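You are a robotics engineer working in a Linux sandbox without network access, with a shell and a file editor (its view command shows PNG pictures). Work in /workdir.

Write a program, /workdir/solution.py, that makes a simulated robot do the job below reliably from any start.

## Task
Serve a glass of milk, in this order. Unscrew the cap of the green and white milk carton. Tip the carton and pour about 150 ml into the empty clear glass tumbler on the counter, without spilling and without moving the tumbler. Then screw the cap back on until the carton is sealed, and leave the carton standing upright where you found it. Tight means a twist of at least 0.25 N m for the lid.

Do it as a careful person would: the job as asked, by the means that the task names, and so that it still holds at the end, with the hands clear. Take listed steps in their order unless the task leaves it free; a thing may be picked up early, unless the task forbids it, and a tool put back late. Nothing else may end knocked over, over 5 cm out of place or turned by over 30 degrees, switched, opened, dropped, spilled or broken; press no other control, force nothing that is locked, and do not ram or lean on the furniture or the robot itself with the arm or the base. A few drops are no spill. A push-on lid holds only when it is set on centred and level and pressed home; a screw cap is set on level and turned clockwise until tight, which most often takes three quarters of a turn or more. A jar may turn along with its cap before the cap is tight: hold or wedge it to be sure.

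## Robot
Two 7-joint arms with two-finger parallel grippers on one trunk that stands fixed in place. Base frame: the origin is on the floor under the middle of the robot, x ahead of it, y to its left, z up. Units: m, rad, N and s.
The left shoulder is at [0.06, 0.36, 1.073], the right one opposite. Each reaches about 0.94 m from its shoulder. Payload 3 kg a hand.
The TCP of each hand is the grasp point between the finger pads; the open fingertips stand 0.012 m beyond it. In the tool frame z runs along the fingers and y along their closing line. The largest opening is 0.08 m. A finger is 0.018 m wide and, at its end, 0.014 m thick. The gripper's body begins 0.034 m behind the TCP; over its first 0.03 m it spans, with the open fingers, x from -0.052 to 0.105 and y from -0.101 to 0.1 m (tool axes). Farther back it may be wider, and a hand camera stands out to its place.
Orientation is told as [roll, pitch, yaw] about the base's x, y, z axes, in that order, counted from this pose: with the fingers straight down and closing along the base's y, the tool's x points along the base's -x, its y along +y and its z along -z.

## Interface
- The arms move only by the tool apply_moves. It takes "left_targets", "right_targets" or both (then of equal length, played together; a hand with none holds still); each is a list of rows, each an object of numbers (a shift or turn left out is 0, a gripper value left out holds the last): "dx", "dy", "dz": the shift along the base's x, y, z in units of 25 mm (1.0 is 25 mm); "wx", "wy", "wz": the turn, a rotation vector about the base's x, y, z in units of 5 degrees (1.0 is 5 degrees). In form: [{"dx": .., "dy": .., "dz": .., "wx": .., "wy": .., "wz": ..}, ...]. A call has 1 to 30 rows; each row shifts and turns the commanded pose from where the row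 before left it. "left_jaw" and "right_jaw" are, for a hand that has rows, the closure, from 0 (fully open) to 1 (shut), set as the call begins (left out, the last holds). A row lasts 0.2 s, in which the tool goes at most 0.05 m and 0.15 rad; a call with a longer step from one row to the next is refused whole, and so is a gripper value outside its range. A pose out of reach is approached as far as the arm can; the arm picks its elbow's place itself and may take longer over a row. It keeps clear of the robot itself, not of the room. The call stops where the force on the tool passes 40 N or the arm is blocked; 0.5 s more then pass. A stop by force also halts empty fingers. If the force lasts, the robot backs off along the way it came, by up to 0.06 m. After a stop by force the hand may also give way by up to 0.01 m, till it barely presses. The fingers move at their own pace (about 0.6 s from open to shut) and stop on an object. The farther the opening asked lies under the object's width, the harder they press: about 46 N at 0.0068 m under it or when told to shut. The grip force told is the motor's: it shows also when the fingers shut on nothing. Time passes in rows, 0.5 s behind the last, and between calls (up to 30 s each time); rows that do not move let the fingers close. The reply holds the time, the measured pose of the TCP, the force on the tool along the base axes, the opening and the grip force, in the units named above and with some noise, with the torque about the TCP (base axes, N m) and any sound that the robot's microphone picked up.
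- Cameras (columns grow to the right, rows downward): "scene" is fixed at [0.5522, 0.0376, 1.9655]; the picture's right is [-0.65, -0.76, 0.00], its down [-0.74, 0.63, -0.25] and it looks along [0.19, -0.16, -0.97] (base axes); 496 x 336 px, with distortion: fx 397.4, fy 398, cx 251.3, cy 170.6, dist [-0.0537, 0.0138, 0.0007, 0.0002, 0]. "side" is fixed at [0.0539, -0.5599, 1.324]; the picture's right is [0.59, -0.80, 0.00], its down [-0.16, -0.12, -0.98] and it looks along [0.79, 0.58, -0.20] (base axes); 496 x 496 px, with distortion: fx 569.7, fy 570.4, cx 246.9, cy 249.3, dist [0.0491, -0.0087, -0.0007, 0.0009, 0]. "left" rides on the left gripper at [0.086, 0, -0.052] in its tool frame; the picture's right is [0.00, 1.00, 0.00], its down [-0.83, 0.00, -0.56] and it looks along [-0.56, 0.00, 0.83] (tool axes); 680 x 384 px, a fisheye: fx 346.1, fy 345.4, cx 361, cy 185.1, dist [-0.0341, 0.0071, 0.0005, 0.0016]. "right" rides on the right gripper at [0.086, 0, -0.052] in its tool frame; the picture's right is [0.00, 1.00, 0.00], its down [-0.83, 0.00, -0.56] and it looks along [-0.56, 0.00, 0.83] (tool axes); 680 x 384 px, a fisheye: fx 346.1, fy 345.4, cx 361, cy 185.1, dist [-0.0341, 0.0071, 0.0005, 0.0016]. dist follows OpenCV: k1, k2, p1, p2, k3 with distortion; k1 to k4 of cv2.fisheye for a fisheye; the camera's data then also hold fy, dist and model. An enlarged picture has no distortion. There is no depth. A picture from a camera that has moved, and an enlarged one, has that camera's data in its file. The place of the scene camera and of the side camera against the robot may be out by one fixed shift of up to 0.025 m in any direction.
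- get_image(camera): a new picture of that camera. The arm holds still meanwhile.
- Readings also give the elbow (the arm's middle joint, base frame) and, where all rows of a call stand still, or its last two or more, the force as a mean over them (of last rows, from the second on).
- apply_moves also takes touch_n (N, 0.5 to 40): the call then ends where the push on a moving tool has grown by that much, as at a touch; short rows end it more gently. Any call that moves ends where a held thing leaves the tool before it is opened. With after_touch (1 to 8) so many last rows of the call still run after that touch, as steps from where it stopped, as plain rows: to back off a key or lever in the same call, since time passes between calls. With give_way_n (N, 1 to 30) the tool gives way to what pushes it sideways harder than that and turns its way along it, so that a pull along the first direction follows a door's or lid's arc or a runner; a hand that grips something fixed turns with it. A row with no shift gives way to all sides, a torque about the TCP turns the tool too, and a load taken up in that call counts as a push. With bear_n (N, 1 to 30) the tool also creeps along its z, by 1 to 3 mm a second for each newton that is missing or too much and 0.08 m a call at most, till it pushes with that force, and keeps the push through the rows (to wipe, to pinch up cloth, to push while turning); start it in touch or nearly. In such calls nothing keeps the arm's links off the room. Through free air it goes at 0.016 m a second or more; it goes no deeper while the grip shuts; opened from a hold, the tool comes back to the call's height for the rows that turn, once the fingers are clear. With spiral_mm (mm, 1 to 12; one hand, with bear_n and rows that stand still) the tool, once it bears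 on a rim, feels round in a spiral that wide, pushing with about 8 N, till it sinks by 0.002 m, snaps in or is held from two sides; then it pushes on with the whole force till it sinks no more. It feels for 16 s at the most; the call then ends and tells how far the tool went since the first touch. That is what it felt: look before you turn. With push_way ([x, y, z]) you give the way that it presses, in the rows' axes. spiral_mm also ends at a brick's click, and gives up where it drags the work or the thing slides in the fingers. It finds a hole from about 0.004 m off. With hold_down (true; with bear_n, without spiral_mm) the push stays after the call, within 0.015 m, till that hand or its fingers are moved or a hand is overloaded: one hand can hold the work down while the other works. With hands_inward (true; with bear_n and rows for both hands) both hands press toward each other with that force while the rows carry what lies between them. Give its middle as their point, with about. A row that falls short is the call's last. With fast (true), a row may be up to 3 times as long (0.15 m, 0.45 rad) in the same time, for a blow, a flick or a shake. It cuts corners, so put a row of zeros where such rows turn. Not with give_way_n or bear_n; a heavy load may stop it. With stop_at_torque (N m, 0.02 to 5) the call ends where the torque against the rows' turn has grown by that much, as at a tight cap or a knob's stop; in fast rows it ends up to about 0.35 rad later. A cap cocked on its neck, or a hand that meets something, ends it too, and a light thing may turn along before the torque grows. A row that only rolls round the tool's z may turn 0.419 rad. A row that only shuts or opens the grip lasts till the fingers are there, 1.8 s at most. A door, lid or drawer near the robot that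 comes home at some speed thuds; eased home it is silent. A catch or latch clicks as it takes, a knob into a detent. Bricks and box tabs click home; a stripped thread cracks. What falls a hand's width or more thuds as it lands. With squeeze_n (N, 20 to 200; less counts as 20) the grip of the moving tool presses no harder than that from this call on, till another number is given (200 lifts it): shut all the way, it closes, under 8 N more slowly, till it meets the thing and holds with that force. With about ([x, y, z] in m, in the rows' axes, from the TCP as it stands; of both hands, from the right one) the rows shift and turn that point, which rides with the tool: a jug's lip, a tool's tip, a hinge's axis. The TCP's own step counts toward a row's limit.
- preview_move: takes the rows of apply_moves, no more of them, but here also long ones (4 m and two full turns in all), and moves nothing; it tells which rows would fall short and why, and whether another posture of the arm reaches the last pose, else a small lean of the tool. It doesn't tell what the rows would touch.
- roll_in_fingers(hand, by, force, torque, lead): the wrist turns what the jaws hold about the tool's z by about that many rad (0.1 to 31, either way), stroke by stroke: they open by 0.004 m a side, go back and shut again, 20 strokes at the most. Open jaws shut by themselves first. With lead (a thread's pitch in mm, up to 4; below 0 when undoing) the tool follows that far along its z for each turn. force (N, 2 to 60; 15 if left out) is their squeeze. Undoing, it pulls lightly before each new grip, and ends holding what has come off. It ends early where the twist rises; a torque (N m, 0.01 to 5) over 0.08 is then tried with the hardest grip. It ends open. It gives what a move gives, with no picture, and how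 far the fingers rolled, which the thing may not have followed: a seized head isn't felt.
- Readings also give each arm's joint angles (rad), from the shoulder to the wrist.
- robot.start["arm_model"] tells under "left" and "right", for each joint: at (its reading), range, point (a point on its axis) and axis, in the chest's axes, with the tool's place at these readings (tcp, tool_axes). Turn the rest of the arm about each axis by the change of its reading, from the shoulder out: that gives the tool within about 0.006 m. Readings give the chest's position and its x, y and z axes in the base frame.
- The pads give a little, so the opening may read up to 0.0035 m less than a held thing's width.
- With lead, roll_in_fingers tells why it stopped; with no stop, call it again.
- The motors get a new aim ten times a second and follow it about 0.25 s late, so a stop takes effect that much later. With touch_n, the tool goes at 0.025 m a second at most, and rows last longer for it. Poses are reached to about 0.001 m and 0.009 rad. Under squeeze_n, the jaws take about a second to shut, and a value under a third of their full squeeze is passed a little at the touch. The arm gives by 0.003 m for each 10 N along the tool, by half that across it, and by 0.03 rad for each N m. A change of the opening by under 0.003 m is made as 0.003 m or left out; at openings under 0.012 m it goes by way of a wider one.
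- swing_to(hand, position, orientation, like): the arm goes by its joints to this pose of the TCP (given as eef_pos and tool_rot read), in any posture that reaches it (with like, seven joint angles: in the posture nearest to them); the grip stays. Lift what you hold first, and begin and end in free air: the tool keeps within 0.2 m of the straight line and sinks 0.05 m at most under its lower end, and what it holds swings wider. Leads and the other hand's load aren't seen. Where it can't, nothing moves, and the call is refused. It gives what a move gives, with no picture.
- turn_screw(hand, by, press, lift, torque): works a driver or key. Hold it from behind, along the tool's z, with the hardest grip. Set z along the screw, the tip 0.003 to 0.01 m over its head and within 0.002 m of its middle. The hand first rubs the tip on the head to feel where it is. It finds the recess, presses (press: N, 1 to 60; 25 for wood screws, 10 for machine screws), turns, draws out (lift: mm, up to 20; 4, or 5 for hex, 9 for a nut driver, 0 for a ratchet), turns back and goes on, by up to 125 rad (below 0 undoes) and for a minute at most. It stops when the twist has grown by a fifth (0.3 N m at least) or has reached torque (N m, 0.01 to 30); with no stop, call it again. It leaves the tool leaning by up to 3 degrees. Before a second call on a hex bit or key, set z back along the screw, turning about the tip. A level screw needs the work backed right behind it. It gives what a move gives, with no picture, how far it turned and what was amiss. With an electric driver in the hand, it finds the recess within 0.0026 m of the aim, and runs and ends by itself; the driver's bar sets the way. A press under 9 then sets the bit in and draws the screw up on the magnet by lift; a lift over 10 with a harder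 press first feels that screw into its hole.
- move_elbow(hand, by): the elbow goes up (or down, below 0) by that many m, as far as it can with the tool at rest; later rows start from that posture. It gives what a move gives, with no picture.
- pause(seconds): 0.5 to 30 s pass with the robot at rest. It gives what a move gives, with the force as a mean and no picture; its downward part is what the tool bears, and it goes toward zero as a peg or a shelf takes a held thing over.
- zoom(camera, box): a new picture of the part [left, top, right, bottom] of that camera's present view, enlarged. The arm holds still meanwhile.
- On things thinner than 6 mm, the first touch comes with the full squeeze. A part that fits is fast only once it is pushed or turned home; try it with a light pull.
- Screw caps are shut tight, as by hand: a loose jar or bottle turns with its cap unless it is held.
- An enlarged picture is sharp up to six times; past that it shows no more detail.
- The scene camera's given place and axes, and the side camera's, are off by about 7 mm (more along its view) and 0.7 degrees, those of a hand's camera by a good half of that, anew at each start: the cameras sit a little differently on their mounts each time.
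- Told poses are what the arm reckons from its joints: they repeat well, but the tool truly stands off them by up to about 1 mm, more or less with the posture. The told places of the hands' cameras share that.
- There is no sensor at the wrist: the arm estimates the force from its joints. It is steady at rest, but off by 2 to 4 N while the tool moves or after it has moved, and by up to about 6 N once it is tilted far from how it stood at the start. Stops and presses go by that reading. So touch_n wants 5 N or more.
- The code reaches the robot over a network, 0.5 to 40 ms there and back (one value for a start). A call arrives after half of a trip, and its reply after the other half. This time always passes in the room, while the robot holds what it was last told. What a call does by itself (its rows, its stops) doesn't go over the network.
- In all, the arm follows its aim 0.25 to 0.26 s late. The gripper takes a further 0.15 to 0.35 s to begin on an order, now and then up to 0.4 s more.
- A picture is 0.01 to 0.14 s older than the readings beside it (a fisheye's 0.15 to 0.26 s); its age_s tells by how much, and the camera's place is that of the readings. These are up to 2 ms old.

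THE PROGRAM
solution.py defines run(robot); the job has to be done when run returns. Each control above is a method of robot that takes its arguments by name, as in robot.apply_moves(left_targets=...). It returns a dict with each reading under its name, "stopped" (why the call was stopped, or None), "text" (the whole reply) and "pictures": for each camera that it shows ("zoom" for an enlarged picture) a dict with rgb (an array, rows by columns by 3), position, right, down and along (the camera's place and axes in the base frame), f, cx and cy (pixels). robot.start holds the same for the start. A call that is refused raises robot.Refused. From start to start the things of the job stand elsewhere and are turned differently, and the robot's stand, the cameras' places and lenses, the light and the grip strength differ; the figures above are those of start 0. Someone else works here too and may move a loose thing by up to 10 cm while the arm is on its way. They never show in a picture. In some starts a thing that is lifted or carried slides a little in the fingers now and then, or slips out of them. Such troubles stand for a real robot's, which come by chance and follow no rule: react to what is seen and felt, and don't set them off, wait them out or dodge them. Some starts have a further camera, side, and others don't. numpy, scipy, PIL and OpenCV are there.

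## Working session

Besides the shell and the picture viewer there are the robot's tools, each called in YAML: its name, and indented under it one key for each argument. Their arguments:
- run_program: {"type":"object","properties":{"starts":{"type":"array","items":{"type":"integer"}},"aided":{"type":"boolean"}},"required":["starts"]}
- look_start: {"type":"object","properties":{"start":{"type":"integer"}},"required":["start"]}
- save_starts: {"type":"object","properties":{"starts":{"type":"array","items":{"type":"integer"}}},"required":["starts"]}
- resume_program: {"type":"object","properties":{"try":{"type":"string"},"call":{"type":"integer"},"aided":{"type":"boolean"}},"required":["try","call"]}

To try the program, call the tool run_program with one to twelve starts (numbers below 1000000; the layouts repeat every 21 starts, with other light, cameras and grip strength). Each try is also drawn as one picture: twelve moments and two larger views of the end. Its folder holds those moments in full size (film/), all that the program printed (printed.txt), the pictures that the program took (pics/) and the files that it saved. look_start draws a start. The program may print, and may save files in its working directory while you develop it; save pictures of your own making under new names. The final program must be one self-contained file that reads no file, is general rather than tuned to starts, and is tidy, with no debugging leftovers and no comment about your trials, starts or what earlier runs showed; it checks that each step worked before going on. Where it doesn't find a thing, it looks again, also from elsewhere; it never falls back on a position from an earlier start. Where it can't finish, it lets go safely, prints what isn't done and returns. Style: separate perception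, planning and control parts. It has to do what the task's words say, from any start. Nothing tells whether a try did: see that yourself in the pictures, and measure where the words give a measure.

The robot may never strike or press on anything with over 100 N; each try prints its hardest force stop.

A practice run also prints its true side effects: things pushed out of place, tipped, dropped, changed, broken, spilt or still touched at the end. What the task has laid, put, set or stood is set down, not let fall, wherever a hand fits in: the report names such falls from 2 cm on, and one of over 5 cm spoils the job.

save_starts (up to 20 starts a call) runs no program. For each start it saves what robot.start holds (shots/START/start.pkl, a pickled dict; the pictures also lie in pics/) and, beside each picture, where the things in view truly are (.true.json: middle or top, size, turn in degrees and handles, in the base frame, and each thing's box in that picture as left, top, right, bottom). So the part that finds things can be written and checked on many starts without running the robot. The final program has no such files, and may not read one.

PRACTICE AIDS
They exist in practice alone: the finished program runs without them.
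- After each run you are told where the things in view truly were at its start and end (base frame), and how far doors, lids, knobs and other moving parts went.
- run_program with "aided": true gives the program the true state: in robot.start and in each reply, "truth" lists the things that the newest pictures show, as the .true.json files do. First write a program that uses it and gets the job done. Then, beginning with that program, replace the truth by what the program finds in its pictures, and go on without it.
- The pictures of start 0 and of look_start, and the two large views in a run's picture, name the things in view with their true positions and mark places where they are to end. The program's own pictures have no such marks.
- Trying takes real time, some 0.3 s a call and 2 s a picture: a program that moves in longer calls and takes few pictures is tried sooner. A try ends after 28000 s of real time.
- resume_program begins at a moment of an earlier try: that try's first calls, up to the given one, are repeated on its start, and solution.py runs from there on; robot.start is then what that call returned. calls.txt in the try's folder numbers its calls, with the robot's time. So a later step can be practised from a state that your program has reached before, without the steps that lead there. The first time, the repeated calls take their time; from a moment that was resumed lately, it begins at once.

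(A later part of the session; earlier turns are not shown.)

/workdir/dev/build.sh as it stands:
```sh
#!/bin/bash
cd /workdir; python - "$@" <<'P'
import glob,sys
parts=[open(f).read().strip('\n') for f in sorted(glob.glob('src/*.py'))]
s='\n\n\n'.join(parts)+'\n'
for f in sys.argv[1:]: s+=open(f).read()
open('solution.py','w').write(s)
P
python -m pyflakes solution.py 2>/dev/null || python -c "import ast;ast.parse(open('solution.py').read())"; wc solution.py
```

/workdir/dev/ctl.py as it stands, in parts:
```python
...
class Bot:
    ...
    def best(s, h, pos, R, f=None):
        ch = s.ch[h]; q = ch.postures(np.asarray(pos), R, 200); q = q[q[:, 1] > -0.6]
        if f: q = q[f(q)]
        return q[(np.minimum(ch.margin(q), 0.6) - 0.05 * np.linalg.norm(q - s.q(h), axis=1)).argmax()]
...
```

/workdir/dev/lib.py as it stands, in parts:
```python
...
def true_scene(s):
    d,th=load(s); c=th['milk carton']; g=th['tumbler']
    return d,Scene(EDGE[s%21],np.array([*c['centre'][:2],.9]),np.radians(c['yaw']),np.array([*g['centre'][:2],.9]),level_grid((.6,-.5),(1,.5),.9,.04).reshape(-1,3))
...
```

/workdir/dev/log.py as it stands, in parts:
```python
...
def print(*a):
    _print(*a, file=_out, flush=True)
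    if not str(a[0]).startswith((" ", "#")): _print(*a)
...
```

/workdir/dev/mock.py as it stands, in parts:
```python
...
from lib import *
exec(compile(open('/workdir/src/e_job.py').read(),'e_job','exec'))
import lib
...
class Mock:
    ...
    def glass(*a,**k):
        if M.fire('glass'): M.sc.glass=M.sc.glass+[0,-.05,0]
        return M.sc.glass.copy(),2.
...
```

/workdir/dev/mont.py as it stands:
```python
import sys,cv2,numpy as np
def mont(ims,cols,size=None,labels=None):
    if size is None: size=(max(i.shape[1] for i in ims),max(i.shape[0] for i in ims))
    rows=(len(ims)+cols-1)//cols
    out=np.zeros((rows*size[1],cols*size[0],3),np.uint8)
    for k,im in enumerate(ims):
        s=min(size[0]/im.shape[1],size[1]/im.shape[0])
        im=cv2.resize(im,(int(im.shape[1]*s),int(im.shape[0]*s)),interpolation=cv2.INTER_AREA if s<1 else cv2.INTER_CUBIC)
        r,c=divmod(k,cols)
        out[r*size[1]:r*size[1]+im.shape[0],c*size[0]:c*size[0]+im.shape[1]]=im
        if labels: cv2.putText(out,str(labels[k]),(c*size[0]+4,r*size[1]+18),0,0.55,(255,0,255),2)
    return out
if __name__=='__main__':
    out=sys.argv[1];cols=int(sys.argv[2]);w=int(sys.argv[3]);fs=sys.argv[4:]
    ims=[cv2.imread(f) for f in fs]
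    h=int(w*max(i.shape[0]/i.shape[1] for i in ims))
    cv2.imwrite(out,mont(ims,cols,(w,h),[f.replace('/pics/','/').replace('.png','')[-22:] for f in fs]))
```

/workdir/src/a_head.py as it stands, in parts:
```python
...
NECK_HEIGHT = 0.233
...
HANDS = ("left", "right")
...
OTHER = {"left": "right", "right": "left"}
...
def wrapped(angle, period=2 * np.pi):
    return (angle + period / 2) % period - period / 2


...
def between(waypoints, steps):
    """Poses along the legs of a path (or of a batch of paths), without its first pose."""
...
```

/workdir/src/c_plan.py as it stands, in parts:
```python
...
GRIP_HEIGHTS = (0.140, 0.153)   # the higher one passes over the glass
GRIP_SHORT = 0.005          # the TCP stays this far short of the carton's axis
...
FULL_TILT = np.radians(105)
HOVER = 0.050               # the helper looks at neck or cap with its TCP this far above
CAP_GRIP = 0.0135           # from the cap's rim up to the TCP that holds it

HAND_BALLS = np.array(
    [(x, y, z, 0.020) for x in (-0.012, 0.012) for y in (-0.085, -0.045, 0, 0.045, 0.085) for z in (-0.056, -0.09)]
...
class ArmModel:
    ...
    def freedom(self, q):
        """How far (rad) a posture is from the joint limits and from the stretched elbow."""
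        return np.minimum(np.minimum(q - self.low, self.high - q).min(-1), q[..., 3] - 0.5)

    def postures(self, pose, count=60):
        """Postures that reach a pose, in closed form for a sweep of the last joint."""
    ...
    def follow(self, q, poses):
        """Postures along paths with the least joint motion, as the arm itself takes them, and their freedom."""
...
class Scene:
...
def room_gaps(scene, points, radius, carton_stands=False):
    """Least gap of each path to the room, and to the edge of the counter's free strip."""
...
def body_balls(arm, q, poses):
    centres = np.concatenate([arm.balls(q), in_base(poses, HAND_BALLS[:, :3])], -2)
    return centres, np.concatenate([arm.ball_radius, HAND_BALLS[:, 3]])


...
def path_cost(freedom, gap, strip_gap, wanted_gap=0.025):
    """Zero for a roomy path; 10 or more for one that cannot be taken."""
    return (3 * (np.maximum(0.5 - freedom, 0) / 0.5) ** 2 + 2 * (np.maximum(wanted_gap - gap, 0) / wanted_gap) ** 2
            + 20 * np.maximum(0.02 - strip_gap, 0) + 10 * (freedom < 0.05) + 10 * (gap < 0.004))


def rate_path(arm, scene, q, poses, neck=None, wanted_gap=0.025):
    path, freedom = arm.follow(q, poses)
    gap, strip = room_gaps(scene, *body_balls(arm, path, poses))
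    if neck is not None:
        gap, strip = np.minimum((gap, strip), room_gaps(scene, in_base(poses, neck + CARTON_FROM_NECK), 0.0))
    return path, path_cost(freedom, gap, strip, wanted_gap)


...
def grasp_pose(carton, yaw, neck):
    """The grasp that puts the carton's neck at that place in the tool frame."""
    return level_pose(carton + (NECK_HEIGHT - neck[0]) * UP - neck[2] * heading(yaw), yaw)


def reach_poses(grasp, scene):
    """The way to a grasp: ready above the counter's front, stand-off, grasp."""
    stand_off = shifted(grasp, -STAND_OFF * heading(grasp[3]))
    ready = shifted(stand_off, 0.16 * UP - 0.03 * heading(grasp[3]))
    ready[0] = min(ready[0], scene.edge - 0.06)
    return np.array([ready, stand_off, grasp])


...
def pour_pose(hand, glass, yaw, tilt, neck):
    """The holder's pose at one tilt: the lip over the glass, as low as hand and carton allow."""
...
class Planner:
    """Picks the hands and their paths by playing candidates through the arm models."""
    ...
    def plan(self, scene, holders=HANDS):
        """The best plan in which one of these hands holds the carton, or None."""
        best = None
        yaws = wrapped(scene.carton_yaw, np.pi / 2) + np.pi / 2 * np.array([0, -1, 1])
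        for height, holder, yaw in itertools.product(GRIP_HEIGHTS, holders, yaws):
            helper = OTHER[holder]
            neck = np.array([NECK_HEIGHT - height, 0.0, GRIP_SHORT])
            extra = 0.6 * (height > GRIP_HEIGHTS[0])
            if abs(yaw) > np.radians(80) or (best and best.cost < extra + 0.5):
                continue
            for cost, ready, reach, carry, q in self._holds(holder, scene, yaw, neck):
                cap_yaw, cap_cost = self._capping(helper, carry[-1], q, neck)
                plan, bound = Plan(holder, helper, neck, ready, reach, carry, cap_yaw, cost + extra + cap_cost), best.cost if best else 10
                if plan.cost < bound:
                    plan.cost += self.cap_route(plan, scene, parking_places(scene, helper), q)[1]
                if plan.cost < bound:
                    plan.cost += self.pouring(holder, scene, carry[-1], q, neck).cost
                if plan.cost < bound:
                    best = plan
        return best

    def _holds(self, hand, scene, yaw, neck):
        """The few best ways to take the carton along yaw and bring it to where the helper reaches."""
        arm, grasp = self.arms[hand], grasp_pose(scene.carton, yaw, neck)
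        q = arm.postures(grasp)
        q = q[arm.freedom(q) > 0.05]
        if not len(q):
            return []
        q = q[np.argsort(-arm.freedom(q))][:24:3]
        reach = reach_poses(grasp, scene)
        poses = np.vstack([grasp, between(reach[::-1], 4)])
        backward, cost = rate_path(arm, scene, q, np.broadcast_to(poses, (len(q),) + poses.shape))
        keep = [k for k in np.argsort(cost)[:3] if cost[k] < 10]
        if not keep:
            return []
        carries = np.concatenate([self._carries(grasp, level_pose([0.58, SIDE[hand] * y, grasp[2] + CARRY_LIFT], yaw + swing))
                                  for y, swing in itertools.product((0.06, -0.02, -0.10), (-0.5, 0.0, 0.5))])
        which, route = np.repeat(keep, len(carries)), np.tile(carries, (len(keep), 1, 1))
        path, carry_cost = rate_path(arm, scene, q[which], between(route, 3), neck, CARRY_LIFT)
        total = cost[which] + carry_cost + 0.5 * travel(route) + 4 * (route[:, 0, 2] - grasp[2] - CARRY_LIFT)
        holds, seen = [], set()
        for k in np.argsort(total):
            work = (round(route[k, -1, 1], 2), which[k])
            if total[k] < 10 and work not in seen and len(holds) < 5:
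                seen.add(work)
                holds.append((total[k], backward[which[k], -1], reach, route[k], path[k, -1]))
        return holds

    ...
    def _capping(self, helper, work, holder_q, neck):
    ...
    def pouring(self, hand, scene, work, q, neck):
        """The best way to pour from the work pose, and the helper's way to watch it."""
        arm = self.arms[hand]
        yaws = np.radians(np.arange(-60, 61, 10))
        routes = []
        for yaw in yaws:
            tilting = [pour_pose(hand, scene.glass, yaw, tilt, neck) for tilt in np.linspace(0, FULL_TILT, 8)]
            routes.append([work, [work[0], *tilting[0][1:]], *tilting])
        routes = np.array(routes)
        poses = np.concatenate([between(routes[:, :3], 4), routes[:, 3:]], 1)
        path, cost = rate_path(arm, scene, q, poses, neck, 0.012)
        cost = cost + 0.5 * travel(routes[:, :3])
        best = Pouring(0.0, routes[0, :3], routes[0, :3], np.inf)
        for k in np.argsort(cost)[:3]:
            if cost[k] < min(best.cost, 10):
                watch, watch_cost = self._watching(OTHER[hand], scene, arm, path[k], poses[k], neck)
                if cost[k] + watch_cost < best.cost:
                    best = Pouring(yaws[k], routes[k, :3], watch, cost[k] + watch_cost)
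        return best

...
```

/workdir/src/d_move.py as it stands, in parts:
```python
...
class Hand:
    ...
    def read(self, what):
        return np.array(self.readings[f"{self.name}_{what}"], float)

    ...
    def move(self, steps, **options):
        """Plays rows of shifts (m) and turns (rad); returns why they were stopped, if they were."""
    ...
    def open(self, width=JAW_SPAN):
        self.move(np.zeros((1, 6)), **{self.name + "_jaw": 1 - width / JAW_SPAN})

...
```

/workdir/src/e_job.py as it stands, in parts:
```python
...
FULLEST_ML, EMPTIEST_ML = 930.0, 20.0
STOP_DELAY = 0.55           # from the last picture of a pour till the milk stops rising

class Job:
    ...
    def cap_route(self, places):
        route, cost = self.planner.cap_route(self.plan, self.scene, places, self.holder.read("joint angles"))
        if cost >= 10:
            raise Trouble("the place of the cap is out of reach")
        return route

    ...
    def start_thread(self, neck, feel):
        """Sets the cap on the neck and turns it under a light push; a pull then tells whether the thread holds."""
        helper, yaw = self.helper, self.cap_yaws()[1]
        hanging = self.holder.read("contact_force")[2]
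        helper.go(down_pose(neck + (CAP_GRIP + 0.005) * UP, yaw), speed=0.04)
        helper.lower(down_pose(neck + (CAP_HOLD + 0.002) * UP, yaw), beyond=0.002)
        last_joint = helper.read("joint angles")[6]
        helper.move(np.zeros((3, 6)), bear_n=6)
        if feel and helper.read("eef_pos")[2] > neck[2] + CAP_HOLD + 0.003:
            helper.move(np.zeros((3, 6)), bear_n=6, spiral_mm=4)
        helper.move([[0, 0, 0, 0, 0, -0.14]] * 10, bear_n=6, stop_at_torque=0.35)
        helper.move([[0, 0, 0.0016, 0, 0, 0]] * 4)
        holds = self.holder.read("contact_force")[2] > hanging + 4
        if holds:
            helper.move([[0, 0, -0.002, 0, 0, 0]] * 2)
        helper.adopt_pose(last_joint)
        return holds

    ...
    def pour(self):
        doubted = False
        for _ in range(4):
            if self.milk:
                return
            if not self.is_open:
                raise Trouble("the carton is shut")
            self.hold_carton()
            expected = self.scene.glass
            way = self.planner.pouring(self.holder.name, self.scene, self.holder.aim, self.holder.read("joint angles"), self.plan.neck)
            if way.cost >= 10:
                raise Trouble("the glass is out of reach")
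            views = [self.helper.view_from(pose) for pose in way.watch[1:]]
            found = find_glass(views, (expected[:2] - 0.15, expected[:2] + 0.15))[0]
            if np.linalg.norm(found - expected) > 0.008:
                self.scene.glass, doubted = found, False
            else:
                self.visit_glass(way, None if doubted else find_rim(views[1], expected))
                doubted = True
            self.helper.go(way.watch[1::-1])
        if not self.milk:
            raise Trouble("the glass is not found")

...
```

```bash
cd /workdir && python - <<'E'
import re
p='src/c_plan.py'; s=open(p).read()
s=s.replace('''CAP_GRIP = 0.0135           # from the cap's rim up to the TCP that holds it
''','''CAP_GRIP = 0.0135           # from the cap's rim up to the TCP that holds it
BLOCKED = 100.0             # cost of a path that cannot be taken
''')
s=s.replace('"""Zero for a roomy path; 10 or more for one that cannot be taken."""','"""Zero for a roomy path; it grows as joints near their limits and gaps get narrow."""')
s=s.replace("10 * (freedom < 0.05) + 10 * (gap < 0.004))","BLOCKED * ((freedom < 0.05) | (gap < 0.004)))")
s=s.replace("best.cost if best else 10","best.cost if best else BLOCKED").replace("if cost[k] < 10]","if cost[k] < BLOCKED]").replace("total[k] < 10 and","total[k] < BLOCKED and").replace("min(best.cost, 10)","min(best.cost, BLOCKED)")
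open(p,'w').write(s)
p='src/e_job.py'; s=open(p).read()
s=s.replace("cost >= 10","cost >= BLOCKED")
s=s.replace("STOP_DELAY = 0.55 ","STOP_DELAY = 0.15 ")
s=s.replace("np.linalg.norm(found - expected) > 0.008","np.linalg.norm(found - expected) > 0.012")
s=s.replace('''        hanging = self.holder.read("contact_force")[2]
''','')
s=s.replace('''        helper.move([[0, 0, 0.0016, 0, 0, 0]] * 4)
        holds = self.holder.read("contact_force")[2] > hanging + 4
        if holds:
            helper.move([[0, 0, -0.002, 0, 0, 0]] * 2)
''','''        seated = helper.read("eef_pos")[2]
        helper.move([[0, 0, 0.002, 0, 0, 0]] * 5)
        holds = helper.read("eef_pos")[2] < seated + 0.006
        if holds:
            helper.move([[0, 0, -0.0019, 0, 0, 0]] * 4)
''')
open(p,'w').write(s)
E
grep -n "10\b" src/c_plan.py | cut -c1-160
cd dev; cat > t26.py <<'E'
from lib import *
def rand_scene(seed):
    r=np.random.default_rng(seed); d,sc=true_scene(0); e=r.choice([.65,.7,.75])
    while True:
        c=np.array([e+r.uniform(.04,.18),r.uniform(-.11,.15),.9]); g=np.array([e+r.uniform(.035,.175),r.uniform(-.29,-.01),.9])
        if np.linalg.norm(c-g)>.14 and c[0]<.93: break
    return d,Scene(e,c,r.uniform(-np.pi,np.pi),g,sc.bare)
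if __name__=='__main__':
  for s in range(int(sys.argv[1]),int(sys.argv[2])):
    d,sc=rand_scene(s); P=Planner(d); t=time.time(); pl=P.plan(sc); t1=time.time()-t
    if pl is None or pl.cost>4: print(s,sc.edge,pl and f'{pl.holder} {pl.cost:.2f} h{NECK_HEIGHT-pl.neck[0]:.3f}',f'{t1:.1f}s','carton',sc.carton[:2],round(np.degrees(wrapped(sc.carton_yaw,np.pi/2))),'glass',sc.glass[:2],flush=True)
E
export OMP_NUM_THREADS=1; python t26.py 0 60 > /tmp/a & python t26.py 60 120 > /tmp/b; wait; cat /tmp/a /tmp/b
```

```text
317:                                  for y, swing in itertools.product((0.06, -0.02, -0.10), (-0.5, 0.0, 0.5))])
333:        for lift, dodge in [(0.0, dodge) for dodge in (0.0, -0.05, 0.05, -0.10, 0.10)] + [(GLASS_HEIGHT, 0.0)]:
380:        yaws = np.radians(np.arange(-60, 61, 10))
400:                          for yaw in (35, 50, 65, 80, 95, 110) for distance in (0.25, 0.31)])
0 0.75 None 0.0s carton [0.918 0.048] -23 glass [ 0.887 -0.138]
5 0.75 None 3.6s carton [0.903 0.024] -42 glass [ 0.825 -0.275]
7 0.75 None 1.5s carton [0.916 0.092] 44 glass [ 0.817 -0.206]
13 0.75 None 0.0s carton [0.91  0.101] -19 glass [ 0.822 -0.268]
15 0.75 None 2.3s carton [ 0.904 -0.02 ] -37 glass [ 0.791 -0.13 ]
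22 0.75 None 1.6s carton [0.928 0.111] 20 glass [ 0.902 -0.276]
23 0.65 None 3.7s carton [ 0.756 -0.002] -16 glass [ 0.734 -0.272]
25 0.7 right 4.56 h0.140 4.2s carton [ 0.74  -0.054] -20 glass [ 0.787 -0.289]
26 0.75 None 0.6s carton [0.867 0.055] -27 glass [ 0.809 -0.135]
28 0.7 None 1.4s carton [0.864 0.089] 29 glass [ 0.74  -0.276]
32 0.75 None 0.0s carton [0.926 0.141] -15 glass [ 0.879 -0.058]
39 0.75 right 6.70 h0.153 2.1s carton [0.883 0.089] -7 glass [ 0.877 -0.231]
40 0.7 None 2.4s carton [0.837 0.135] -28 glass [ 0.743 -0.097]
42 0.65 left 4.90 h0.140 3.1s carton [0.751 0.113] -9 glass [ 0.783 -0.264]
44 0.75 None 3.8s carton [ 0.826 -0.004] 39 glass [ 0.921 -0.245]
48 0.65 None 3.5s carton [0.789 0.082] 4 glass [ 0.728 -0.284]
50 0.75 None 3.3s carton [0.907 0.032] -37 glass [ 0.921 -0.224]
53 0.75 right 6.13 h0.153 3.5s carton [ 0.891 -0.024] -30 glass [ 0.916 -0.261]
55 0.75 None 3.0s carton [0.895 0.073] -3 glass [ 0.918 -0.271]
59 0.75 right 4.39 h0.140 2.1s carton [ 0.906 -0.08 ] -32 glass [ 0.838 -0.238]
62 0.7 None 0.8s carton [0.845 0.093] -27 glass [ 0.775 -0.096]
63 0.7 right 5.90 h0.140 2.2s carton [ 0.879 -0.059] -28 glass [ 0.806 -0.234]
66 0.75 None 1.5s carton [0.917 0.096] -7 glass [ 0.859 -0.251]
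73 0.75 None 3.9s carton [ 0.832 -0.04 ] 12 glass [ 0.923 -0.228]
76 0.7 None 1.5s carton [0.878 0.067] 21 glass [ 0.836 -0.268]
78 0.75 None 0.9s carton [0.918 0.025] 25 glass [ 0.902 -0.186]
79 0.65 None 2.6s carton [0.7  0.13] -45 glass [ 0.69  -0.266]
84 0.7 right 4.12 h0.140 3.6s carton [0.866 0.085] -5 glass [ 0.859 -0.226]
85 0.75 right 4.57 h0.140 3.2s carton [ 0.901 -0.05 ] 9 glass [ 0.878 -0.24 ]
87 0.7 None 2.7s carton [0.782 0.131] 31 glass [ 0.735 -0.277]
89 0.75 None 1.6s carton [0.898 0.08 ] -36 glass [ 0.788 -0.139]
91 0.75 None 1.7s carton [0.917 0.103] -34 glass [ 0.826 -0.056]
96 0.75 None 0.9s carton [0.893 0.033] -23 glass [ 0.854 -0.141]
98 0.7 right 6.14 h0.140 3.3s carton [ 0.859 -0.091] 36 glass [ 0.776 -0.266]
100 0.75 None 1.5s carton [0.874 0.095] -22 glass [ 0.912 -0.097]
109 0.7 right 4.99 h0.140 1.6s carton [0.858 0.085] -20 glass [ 0.781 -0.122]
113 0.65 right 6.53 h0.140 2.7s carton [0.83  0.019] -15 glass [ 0.709 -0.277]
115 0.7 None 3.9s carton [0.825 0.031] 42 glass [ 0.85 -0.29]
116 0.65 left 4.12 h0.140 2.1s carton [0.813 0.139] 35 glass [ 0.818 -0.148]
```

```bash
cd /workdir/dev; cat > t27.py <<'E'
from t26 import *
def diag(d,sc):
    P=Planner(d)
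    yaws = wrapped(sc.carton_yaw, np.pi / 2) + np.pi / 2 * np.array([0, -1, 1])
    for height, holder, yaw in itertools.product(GRIP_HEIGHTS[:1], HANDS, yaws):
        if abs(yaw) > np.radians(80): continue
        neck = np.array([NECK_HEIGHT - height, 0.0, GRIP_SHORT]); arm=P.arms[holder]; grasp=grasp_pose(sc.carton,yaw,neck)
        q=arm.postures(grasp); 
        if not len(q): continue
        msg=f'   {holder} {np.degrees(yaw):.0f} free {arm.freedom(q).max():.2f} n{(arm.freedom(q)>.05).sum()}'
        H=P._holds(holder,sc,yaw,neck)
        if not H:
            q=q[np.argsort(-arm.freedom(q))][:24:3]; reach=reach_poses(grasp,sc); poses=np.vstack([grasp,between(reach[::-1],4)]); poses=np.broadcast_to(poses,(len(q),)+poses.shape)
            path,fr=arm.follow(q,poses); gap,strip=room_gaps(sc,*body_balls(arm,path,poses)); msg+=f' NOHOLD fr {fr.round(2)} gap {gap.round(3)}'
        for cost,ready,reach,carry,q in H[:3]:
            yw=np.radians(np.arange(-60,61,10)); routes=[]
            for y in yw:
                t=[pour_pose(holder,sc.glass,y,tt,neck) for tt in np.linspace(0,FULL_TILT,8)]; routes.append([carry[-1],[carry[-1][0],*t[0][1:]],*t])
            routes=np.array(routes); poses=np.concatenate([between(routes[:,:3],4),routes[:,3:]],1); path,c=rate_path(arm,sc,q,poses,neck,.012)
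            msg+=f' | hold {cost:.1f} cap {P._capping(OTHER[holder],carry[-1],q,neck)[1]:.1f} pourarm {c.min():.1f} pour {P.pouring(holder,sc,carry[-1],q,neck).cost:.1f}'
        print(msg)
for s in map(int,sys.argv[1:]):
    d,sc=rand_scene(s); print(s,sc.edge,'carton',sc.carton[:2],'glass',sc.glass[:2]); diag(d,sc)
E
export OMP_NUM_THREADS=1; python t27.py 0 5 7 15 23 26 28 40 44 48 62 73 79 87 115 | cut -c1-220; python - <<'E'
from lib import *
d,sc=true_scene(0); a=Planner(d).arms['left']; print(a.low,a.high,a.home); print(a.point,a.axis,a.tcp)
E
```

```text
0 0.75 carton [0.918 0.048] glass [ 0.887 -0.138]
   left -23 free 0.11 n26 NOHOLD fr [-0.44 -0.39 -0.39 -0.4  -0.42 -0.58 -1.   -1.  ] gap [ 0.015  0.001 -0.02  -0.008 -0.     0.029  0.013  0.029]
5 0.75 carton [0.903 0.024] glass [ 0.825 -0.275]
   left -42 free 0.52 n24 | hold 2.2 cap 0.0 pourarm 128.1 pour inf | hold 2.2 cap 0.0 pourarm 127.3 pour inf | hold 2.2 cap 0.0 pourarm 127.3 pour inf
   right 48 free 0.37 n14 | hold 2.7 cap 0.0 pourarm 103.6 pour inf | hold 2.7 cap 0.0 pourarm 103.7 pour inf | hold 2.7 cap 0.0 pourarm 103.8 pour inf
7 0.75 carton [0.916 0.092] glass [ 0.817 -0.206]
   left -46 free 0.62 n16 | hold 3.1 cap 0.0 pourarm 127.1 pour inf | hold 3.1 cap 0.0 pourarm 127.3 pour inf | hold 3.2 cap 0.0 pourarm 127.6 pour inf
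15 0.75 carton [ 0.904 -0.02 ] glass [ 0.791 -0.13 ]
   left -37 free 0.31 n23 | hold 3.4 cap 0.0 pourarm 115.0 pour inf | hold 3.5 cap 0.0 pourarm 115.1 pour inf | hold 3.5 cap 0.0 pourarm 115.1 pour inf
   right 53 free 0.50 n12 NOHOLD fr [0.5  0.32 0.15 0.11 0.02] gap [-0.004 -0.004 -0.004 -0.004 -0.004]
23 0.65 carton [ 0.756 -0.002] glass [ 0.734 -0.272]
   left -16 free 0.11 n15 | hold 3.0 cap 0.0 pourarm 0.2 pour 0.3 | hold 3.1 cap 0.0 pourarm 0.2 pour 0.3 | hold 3.1 cap 0.0 pourarm 0.2 pour 0.3
   right -16 free 0.92 n26 | hold 0.1 cap 0.0 pourarm 0.2 pour 109.0 | hold 0.1 cap 0.0 pourarm 0.2 pour 109.0 | hold 0.1 cap 0.0 pourarm 0.2 pour 106.0
   right 74 free 0.85 n14 NOHOLD fr [0.74 0.46 0.31 0.2  0.11 0.02] gap [-0.002 -0.002 -0.002 -0.002 -0.002 -0.002]
26 0.75 carton [0.867 0.055] glass [ 0.809 -0.135]
   right 63 free 0.49 n11 NOHOLD fr [0.49 0.34 0.2  0.08] gap [-0.004 -0.004 -0.004 -0.004]
28 0.7 carton [0.864 0.089] glass [ 0.74  -0.276]
   left 29 free 0.78 n12 | hold 2.3 cap 0.3 pourarm 0.2 pour 0.4 | hold 2.3 cap 0.0 pourarm 0.2 pour 0.4 | hold 2.3 cap 0.1 pourarm 0.2 pour 0.3
   left -61 free 0.80 n12 NOHOLD fr [0.79 0.41 0.27 0.16 0.05] gap [-0.006 -0.006 -0.006 -0.006 -0.006]
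   right 29 free 0.15 n19 NOHOLD fr [-1.   -1.   -1.   -1.   -1.   -0.42 -1.   -1.  ] gap [-0.027 -0.018 -0.011 -0.023 -0.018  0.003 -0.005 -0.003]
40 0.7 carton [0.837 0.135] glass [ 0.743 -0.097]
   left -28 free 0.16 n14 | hold 3.9 cap 0.0 pourarm 113.2 pour inf | hold 3.9 cap 0.0 pourarm 113.2 pour inf | hold 4.1 cap 0.0 pourarm 113.2 pour inf
   left 62 free 0.32 n7 NOHOLD fr [-1. -1. -1.] gap [-0.004 -0.004 -0.004]
   right 62 free 0.42 n12 NOHOLD fr [0.42 0.36 0.15 0.1  0.02] gap [-0.004 -0.004 -0.004 -0.004 -0.004]
44 0.75 carton [ 0.826 -0.004] glass [ 0.921 -0.245]
   left 39 free 0.45 n6 | hold 0.2 cap 0.0 pourarm 127.8 pour inf | hold 0.2 cap 0.0 pourarm 127.8 pour inf | hold 0.2 cap 0.0 pourarm 127.8 pour inf
   left -51 free 0.76 n36 | hold 0.2 cap 0.0 pourarm 134.5 pour inf | hold 0.2 cap 0.0 pourarm 128.4 pour inf | hold 0.2 cap 0.0 pourarm 128.4 pour inf
   right 39 free 0.29 n24 | hold 1.4 cap 0.0 pourarm 119.4 pour inf | hold 1.5 cap 0.0 pourarm 128.3 pour inf | hold 1.5 cap 0.0 pourarm 128.3 pour inf
48 0.65 carton [0.789 0.082] glass [ 0.728 -0.284]
   left 4 free 0.69 n62 | hold 0.7 cap 0.0 pourarm 0.2 pour 0.4 | hold 0.7 cap 0.0 pourarm 0.2 pour 0.4 | hold 0.7 cap 0.0 pourarm 1.0 pour 1.2
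   right 4 free 0.83 n47 | hold 0.7 cap 0.0 pourarm 0.2 pour 108.6 | hold 0.7 cap 0.0 pourarm 0.2 pour 109.6 | hold 0.7 cap 0.0 pourarm 0.2 pour 108.3
62 0.7 carton [0.845 0.093] glass [ 0.775 -0.096]
   left -27 free 0.03 n0 NOHOLD fr [-1.   -0.   -0.28] gap [0.05 0.05 0.05]
   right 63 free 0.54 n12 NOHOLD fr [0.54 0.37 0.2  0.13 0.04] gap [-0.004 -0.004 -0.004 -0.004 -0.004]
73 0.75 carton [ 0.832 -0.04 ] glass [ 0.923 -0.228]
   left 12 free 0.72 n14 | hold 0.1 cap 0.0 pourarm 127.9 pour inf | hold 0.1 cap 0.0 pourarm 127.9 pour inf | hold 0.1 cap 0.0 pourarm 127.9 pour inf
   left -78 free 0.59 n9 | hold 1.1 cap 0.0 pourarm 164.7 pour inf | hold 1.2 cap 0.0 pourarm 167.7 pour inf | hold 1.2 cap 0.0 pourarm 154.2 pour inf
   right 12 free 0.16 n15 | hold 2.6 cap 0.0 pourarm 0.9 pour 104.0 | hold 2.6 cap 0.0 pourarm 0.9 pour 104.7 | hold 2.6 cap 0.0 pourarm 0.9 pour 104.0
79 0.65 carton [0.7  0.13] glass [ 0.69  -0.266]
   left -45 free 0.53 n26 | hold 0.1 cap 0.0 pourarm 117.0 pour inf | hold 0.2 cap 0.0 pourarm 127.2 pour inf | hold 0.2 cap 0.0 pourarm 117.5 pour inf
   left 45 free 0.99 n21 | hold 0.1 cap 0.3 pourarm 0.2 pour 0.3 | hold 0.1 cap 0.0 pourarm 0.2 pour 0.3 | hold 0.1 cap 0.0 pourarm 0.2 pour 0.3
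   right -45 free 0.05 n1 NOHOLD fr [-1. -1.] gap [0.088 0.088]
   right 45 free 0.01 n0 NOHOLD fr [ 0. -0.] gap [0.088 0.088]
87 0.7 carton [0.782 0.131] glass [ 0.735 -0.277]
   left 31 free 1.06 n25 | hold 0.1 cap 0.4 pourarm 0.2 pour 0.4 | hold 0.1 cap 0.4 pourarm 0.2 pour 0.4 | hold 0.2 cap 0.3 pourarm 0.2 pour 0.3
   left -59 free 1.00 n19 | hold 0.1 cap 0.0 pourarm 119.3 pour inf | hold 0.2 cap 0.0 pourarm 127.2 pour inf | hold 0.2 cap 0.0 pourarm 119.7 pour inf
115 0.7 carton [0.825 0.031] glass [ 0.85 -0.29]
   left 42 free 0.53 n8 | hold 0.9 cap 1.4 pourarm 127.5 pour inf | hold 0.9 cap 0.0 pourarm 127.4 pour inf | hold 1.0 cap 0.6 pourarm 127.4 pour inf
   left -48 free 0.73 n44 | hold 1.0 cap 0.0 pourarm 135.1 pour inf | hold 1.1 cap 0.0 pourarm 135.5 pour inf | hold 1.1 cap 0.0 pourarm 136.0 pour inf
   right 42 free 0.42 n28 | hold 1.7 cap 0.0 pourarm 107.0 pour inf | hold 1.7 cap 0.0 pourarm 107.5 pour inf | hold 1.8 cap 0.0 pourarm 127.8 pour inf
[-2.862 -1.728 -2.862  0.105 -2.862 -0.576 -3.648] [2.862 1.728 2.862 3.037 2.862 3.124 2.077] [ 0.134  0.043  0.075  1.466 -0.003  1.633  0.208]
[[0.06  0.36  1.073]
 [0.06  0.36  1.073]
 [0.073 0.358 1.389]
 [0.154 0.341 1.385]
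 [0.524 0.263 1.491]
 [0.524 0.263 1.491]
 [0.61  0.245 1.384]] [[ 0.     0.    -1.   ]
 [ 0.133  0.991  0.   ]
 [-0.042  0.006 -0.999]
 [ 0.207  0.978 -0.003]
 [-0.977  0.206 -0.062]
 [ 0.207  0.978 -0.   ]
 [ 0.     0.     1.   ]] [0.61  0.245 1.284]
```

```bash
cd /workdir && dev/build.sh dev/log.py && cd dev && cat > t28.py <<'E'
from t26 import *
import dataclasses
for s in range(int(sys.argv[1]),int(sys.argv[2])):
    d,sc=rand_scene(s); P=Planner(d); pl=P.plan(sc)
    if pl is not None: continue
    yaws = wrapped(sc.carton_yaw, np.pi / 2) + np.pi / 2 * np.array([0, -1, 1])
    hs=[(round(min(x[0] for x in H),1),h,round(np.degrees(y)),ht) for ht,h,y in itertools.product(GRIP_HEIGHTS,HANDS,yaws) if abs(y)<1.4 for H in [P._holds(h,sc,y,np.array([NECK_HEIGHT-ht,0,GRIP_SHORT]))] if H]
    ps=[]
    for y,yaw in ((.1,.5),(.0,-.4)):
        p=P.plan(dataclasses.replace(sc,carton=np.array([sc.edge+.05,y if abs(y-sc.glass[1])>.14 else .15,.9]),carton_yaw=yaw)); ps.append(p and (p.holder,round(p.cost,1)))
    print(s,sc.edge,'carton',sc.carton[:2],round(np.degrees(yaws[0])),'glass',sc.glass[:2],'hold',min(hs) if hs else None,'staged',ps,flush=True)
E
OMP_NUM_THREADS=1 nohup python t28.py 0 120 > /tmp/t28.out 2>&1 &
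```

```text
 1588  9432 79728 solution.py
```

run_program:
  starts: [23,26,33,25,27,22]
  aided: true

```text
start 23: the program ran to its end; ended at 359 s after 257 calls; force stops 0; side effects: none; picture: runs/013_start23/film.png
truly, at the start (base frame, m): milk carton middle [0.743, -0.019, 1.016], turned 15.0 degrees; tumbler middle [0.779, -0.161, 0.946], turned -161.0 degrees; lid middle [0.743, -0.019, 1.131], turned 15.0 degrees; microwave power dial middle [0.9, -0.454, 1.094], turned to 180.0 degrees (shut 0.0, open 180.0); microwave timer dial middle [0.9, -0.454, 0.997], turned to 0.0 degrees (shut 0.0, open 300.0); microwave door middle [0.928, -0.224, 1.041], turned to 0.0 degrees (shut 0.0, open 100.0)
truly, at the end (base frame, m): milk carton middle [0.742, -0.021, 1.016], turned 15.0 degrees; tumbler middle [0.779, -0.161, 0.946], turned -161.0 degrees; lid middle [0.742, -0.021, 1.131], turned -144.0 degrees; microwave door middle [0.928, -0.224, 1.041], turned to 0.0 degrees (shut 0.0, open 100.0)
truly, parts that move: microwave power dial turns from 0 (shut) to 180 (open) degrees: 180 at the start, 180 to 180 on the way, 180 at the end; microwave timer dial turns from 0 (shut) to 300 (open) degrees: 0 at the start, 0 to 0 on the way, 0 at the end; microwave door turns from 0 (shut) to 100 (open) degrees: 0 at the start, 0 to 0 on the way, 0 at the end; microwave turntable turns from 0 (shut) to 90 (open) degrees: 0 at the start, 0 to 0 on the way, 0 at the end

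start 26: the program ran to its end; ended at 363 s after 259 calls; force stops 0; side effects: none; picture: runs/013_start26/film.png
truly, at the start (base frame, m): milk carton middle [0.809, 0.068, 1.016], turned -107.0 degrees; tumbler middle [0.779, -0.157, 0.946], turned 60.0 degrees; lid middle [0.809, 0.068, 1.131], turned -107.0 degrees
truly, at the end (base frame, m): milk carton middle [0.809, 0.069, 1.016], turned -107.0 degrees; tumbler middle [0.779, -0.157, 0.946], turned 60.0 degrees; lid middle [0.809, 0.069, 1.131], turned 70.0 degrees; steel tumbler middle [0.978, 0.278, 0.999], turned -90.0 degrees; microwave door middle [0.928, -0.174, 1.041], turned to 0.0 degrees (shut 0.0, open 100.0); yellow spoon middle [0.979, 0.344, 1.052], turned 0.0 degrees
truly, parts that move: microwave door turns from 0 (shut) to 100 (open) degrees: 0 at the start, 0 to 0 on the way, 0 at the end; microwave power dial turns from 0 (shut) to 180 (open) degrees: 180 at the start, 180 to 180 on the way, 180 at the end; microwave timer dial turns from 0 (shut) to 300 (open) degrees: 0 at the start, 0 to 0 on the way, 0 at the end; microwave turntable turns from 0 (shut) to 90 (open) degrees: 0 at the start, 0 to 0 on the way, 0 at the end

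start 33: the program ran to its end; ended at 160 s after 75 calls; force stops 0; side effects: none; picture: runs/013_start33/film.png
truly, at the start (base frame, m): milk carton middle [0.855, 0.026, 1.016], turned -46.0 degrees; tumbler middle [0.833, -0.139, 0.946], turned -20.0 degrees; lid middle [0.855, 0.026, 1.131], turned -46.0 degrees
truly, at the end (base frame, m): milk carton middle [0.855, 0.026, 1.016], turned -46.0 degrees; tumbler middle [0.833, -0.139, 0.946], turned -20.0 degrees
truly, parts that move: microwave door turns from 0 (shut) to 100 (open) degrees: 0 at the start, 0 to 0 on the way, 0 at the end; microwave power dial turns from 0 (shut) to 180 (open) degrees: 180 at the start, 180 to 180 on the way, 180 at the end; microwave timer dial turns from 0 (shut) to 300 (open) degrees: 0 at the start, 0 to 0 on the way, 0 at the end
Not done: unscrew the cap (no way to hold the carton is found).
Not done: pour the milk (the carton is shut).

start 25: the program ran to its end; ended at 365 s after 214 calls; force stops 1, the hardest at 40 N; side effects: none; picture: runs/013_start25/film.png
truly, at the start (base frame, m): milk carton middle [0.823, -0.092, 1.016], turned 81.0 degrees; tumbler middle [0.691, -0.015, 0.946], turned 76.0 degrees; lid middle [0.823, -0.092, 1.131], turned 81.0 degrees; microwave power dial middle [0.85, -0.403, 1.094], turned to 180.0 degrees (shut 0.0, open 180.0)
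truly, at the end (base frame, m): milk carton middle [0.825, -0.093, 1.016], turned 80.0 degrees; tumbler middle [0.687, -0.013, 0.946], turned 69.0 degrees; lid middle [0.825, -0.093, 1.131], turned 80.0 degrees; microwave door middle [0.878, -0.174, 1.041], turned to -0.0 degrees (shut 0.0, open 100.0); microwave power dial middle [0.85, -0.403, 1.094], turned to 180.0 degrees (shut 0.0, open 180.0)
truly, parts that move: microwave power dial turns from 0 (shut) to 180 (open) degrees: 180 at the start, 180 to 180 on the way, 180 at the end; microwave door turns from 0 (shut) to 100 (open) degrees: 0 at the start, 0 to 0 on the way, -0 at the end; microwave timer dial turns from 0 (shut) to 300 (open) degrees: 0 at the start, 0 to 0 on the way, 0 at the end; microwave turntable turns from 0 (shut) to 90 (open) degrees: 0 at the start, 0 to 0 on the way, 0 at the end
Not done: unscrew the cap (the left hand was stopped in row 8 (left hand): the force on the tool passed its limit at 40 N (the readings are from after the stop); the commanded pose is now the measured one).
Not done: pour the milk (the carton is shut).

start 27: the program ran to its end; ended at 327 s after 241 calls; force stops 0; side effects: none; picture: runs/013_start27/film.png
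truly, at the start (base frame, m): milk carton middle [0.928, 0.106, 1.016], turned -171.0 degrees; tumbler middle [0.918, -0.121, 0.946], turned -162.0 degrees
truly, at the end (base frame, m): milk carton middle [0.926, 0.105, 1.016], turned -171.0 degrees; tumbler middle [0.918, -0.121, 0.946], turned -162.0 degrees; lid middle [0.926, 0.105, 1.131], turned -44.0 degrees; microwave door middle [0.978, -0.174, 1.041], turned to 0.0 degrees (shut 0.0, open 100.0); steel tumbler middle [1.028, 0.278, 0.999], turned -90.0 degrees
truly, parts that move: microwave door turns from 0 (shut) to 100 (open) degrees: 0 at the start, 0 to 0 on the way, 0 at the end; microwave power dial turns from 0 (shut) to 180 (open) degrees: 180 at the start, 180 to 180 on the way, 180 at the end; microwave timer dial turns from 0 (shut) to 300 (open) degrees: 0 at the start, 0 to 0 on the way, 0 at the end; microwave turntable turns from 0 (shut) to 90 (open) degrees: 0 at the start, 0 to 0 on the way, 0 at the end

start 22: the program ran to its end; ended at 309 s after 221 calls; force stops 0; side effects: none; picture: runs/013_start22/film.png
truly, at the start (base frame, m): milk carton middle [0.739, 0.147, 1.016], turned -105.0 degrees; tumbler middle [0.734, -0.162, 0.946], turned -100.0 degrees; lid middle [0.739, 0.147, 1.131], turned -105.0 degrees; microwave power dial middle [0.9, -0.354, 1.094], turned to 180.0 degrees (shut 0.0, open 180.0); microwave door middle [0.928, -0.124, 1.041], turned to 0.0 degrees (shut 0.0, open 100.0)
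truly, at the end (base frame, m): milk carton middle [0.735, 0.151, 1.016], turned -105.0 degrees; tumbler middle [0.734, -0.162, 0.946], turned -100.0 degrees; lid middle [0.735, 0.151, 1.131], turned 137.0 degrees
truly, parts that move: microwave power dial turns from 0 (shut) to 180 (open) degrees: 180 at the start, 180 to 180 on the way, 180 at the end; microwave door turns from 0 (shut) to 100 (open) degrees: 0 at the start, 0 to 0 on the way, 0 at the end; microwave timer dial turns from 0 (shut) to 300 (open) degrees: 0 at the start, 0 to 0 on the way, 0 at the end; microwave turntable turns from 0 (shut) to 90 (open) degrees: 0 at the start, 0 to 0 on the way, 0 at the end
```

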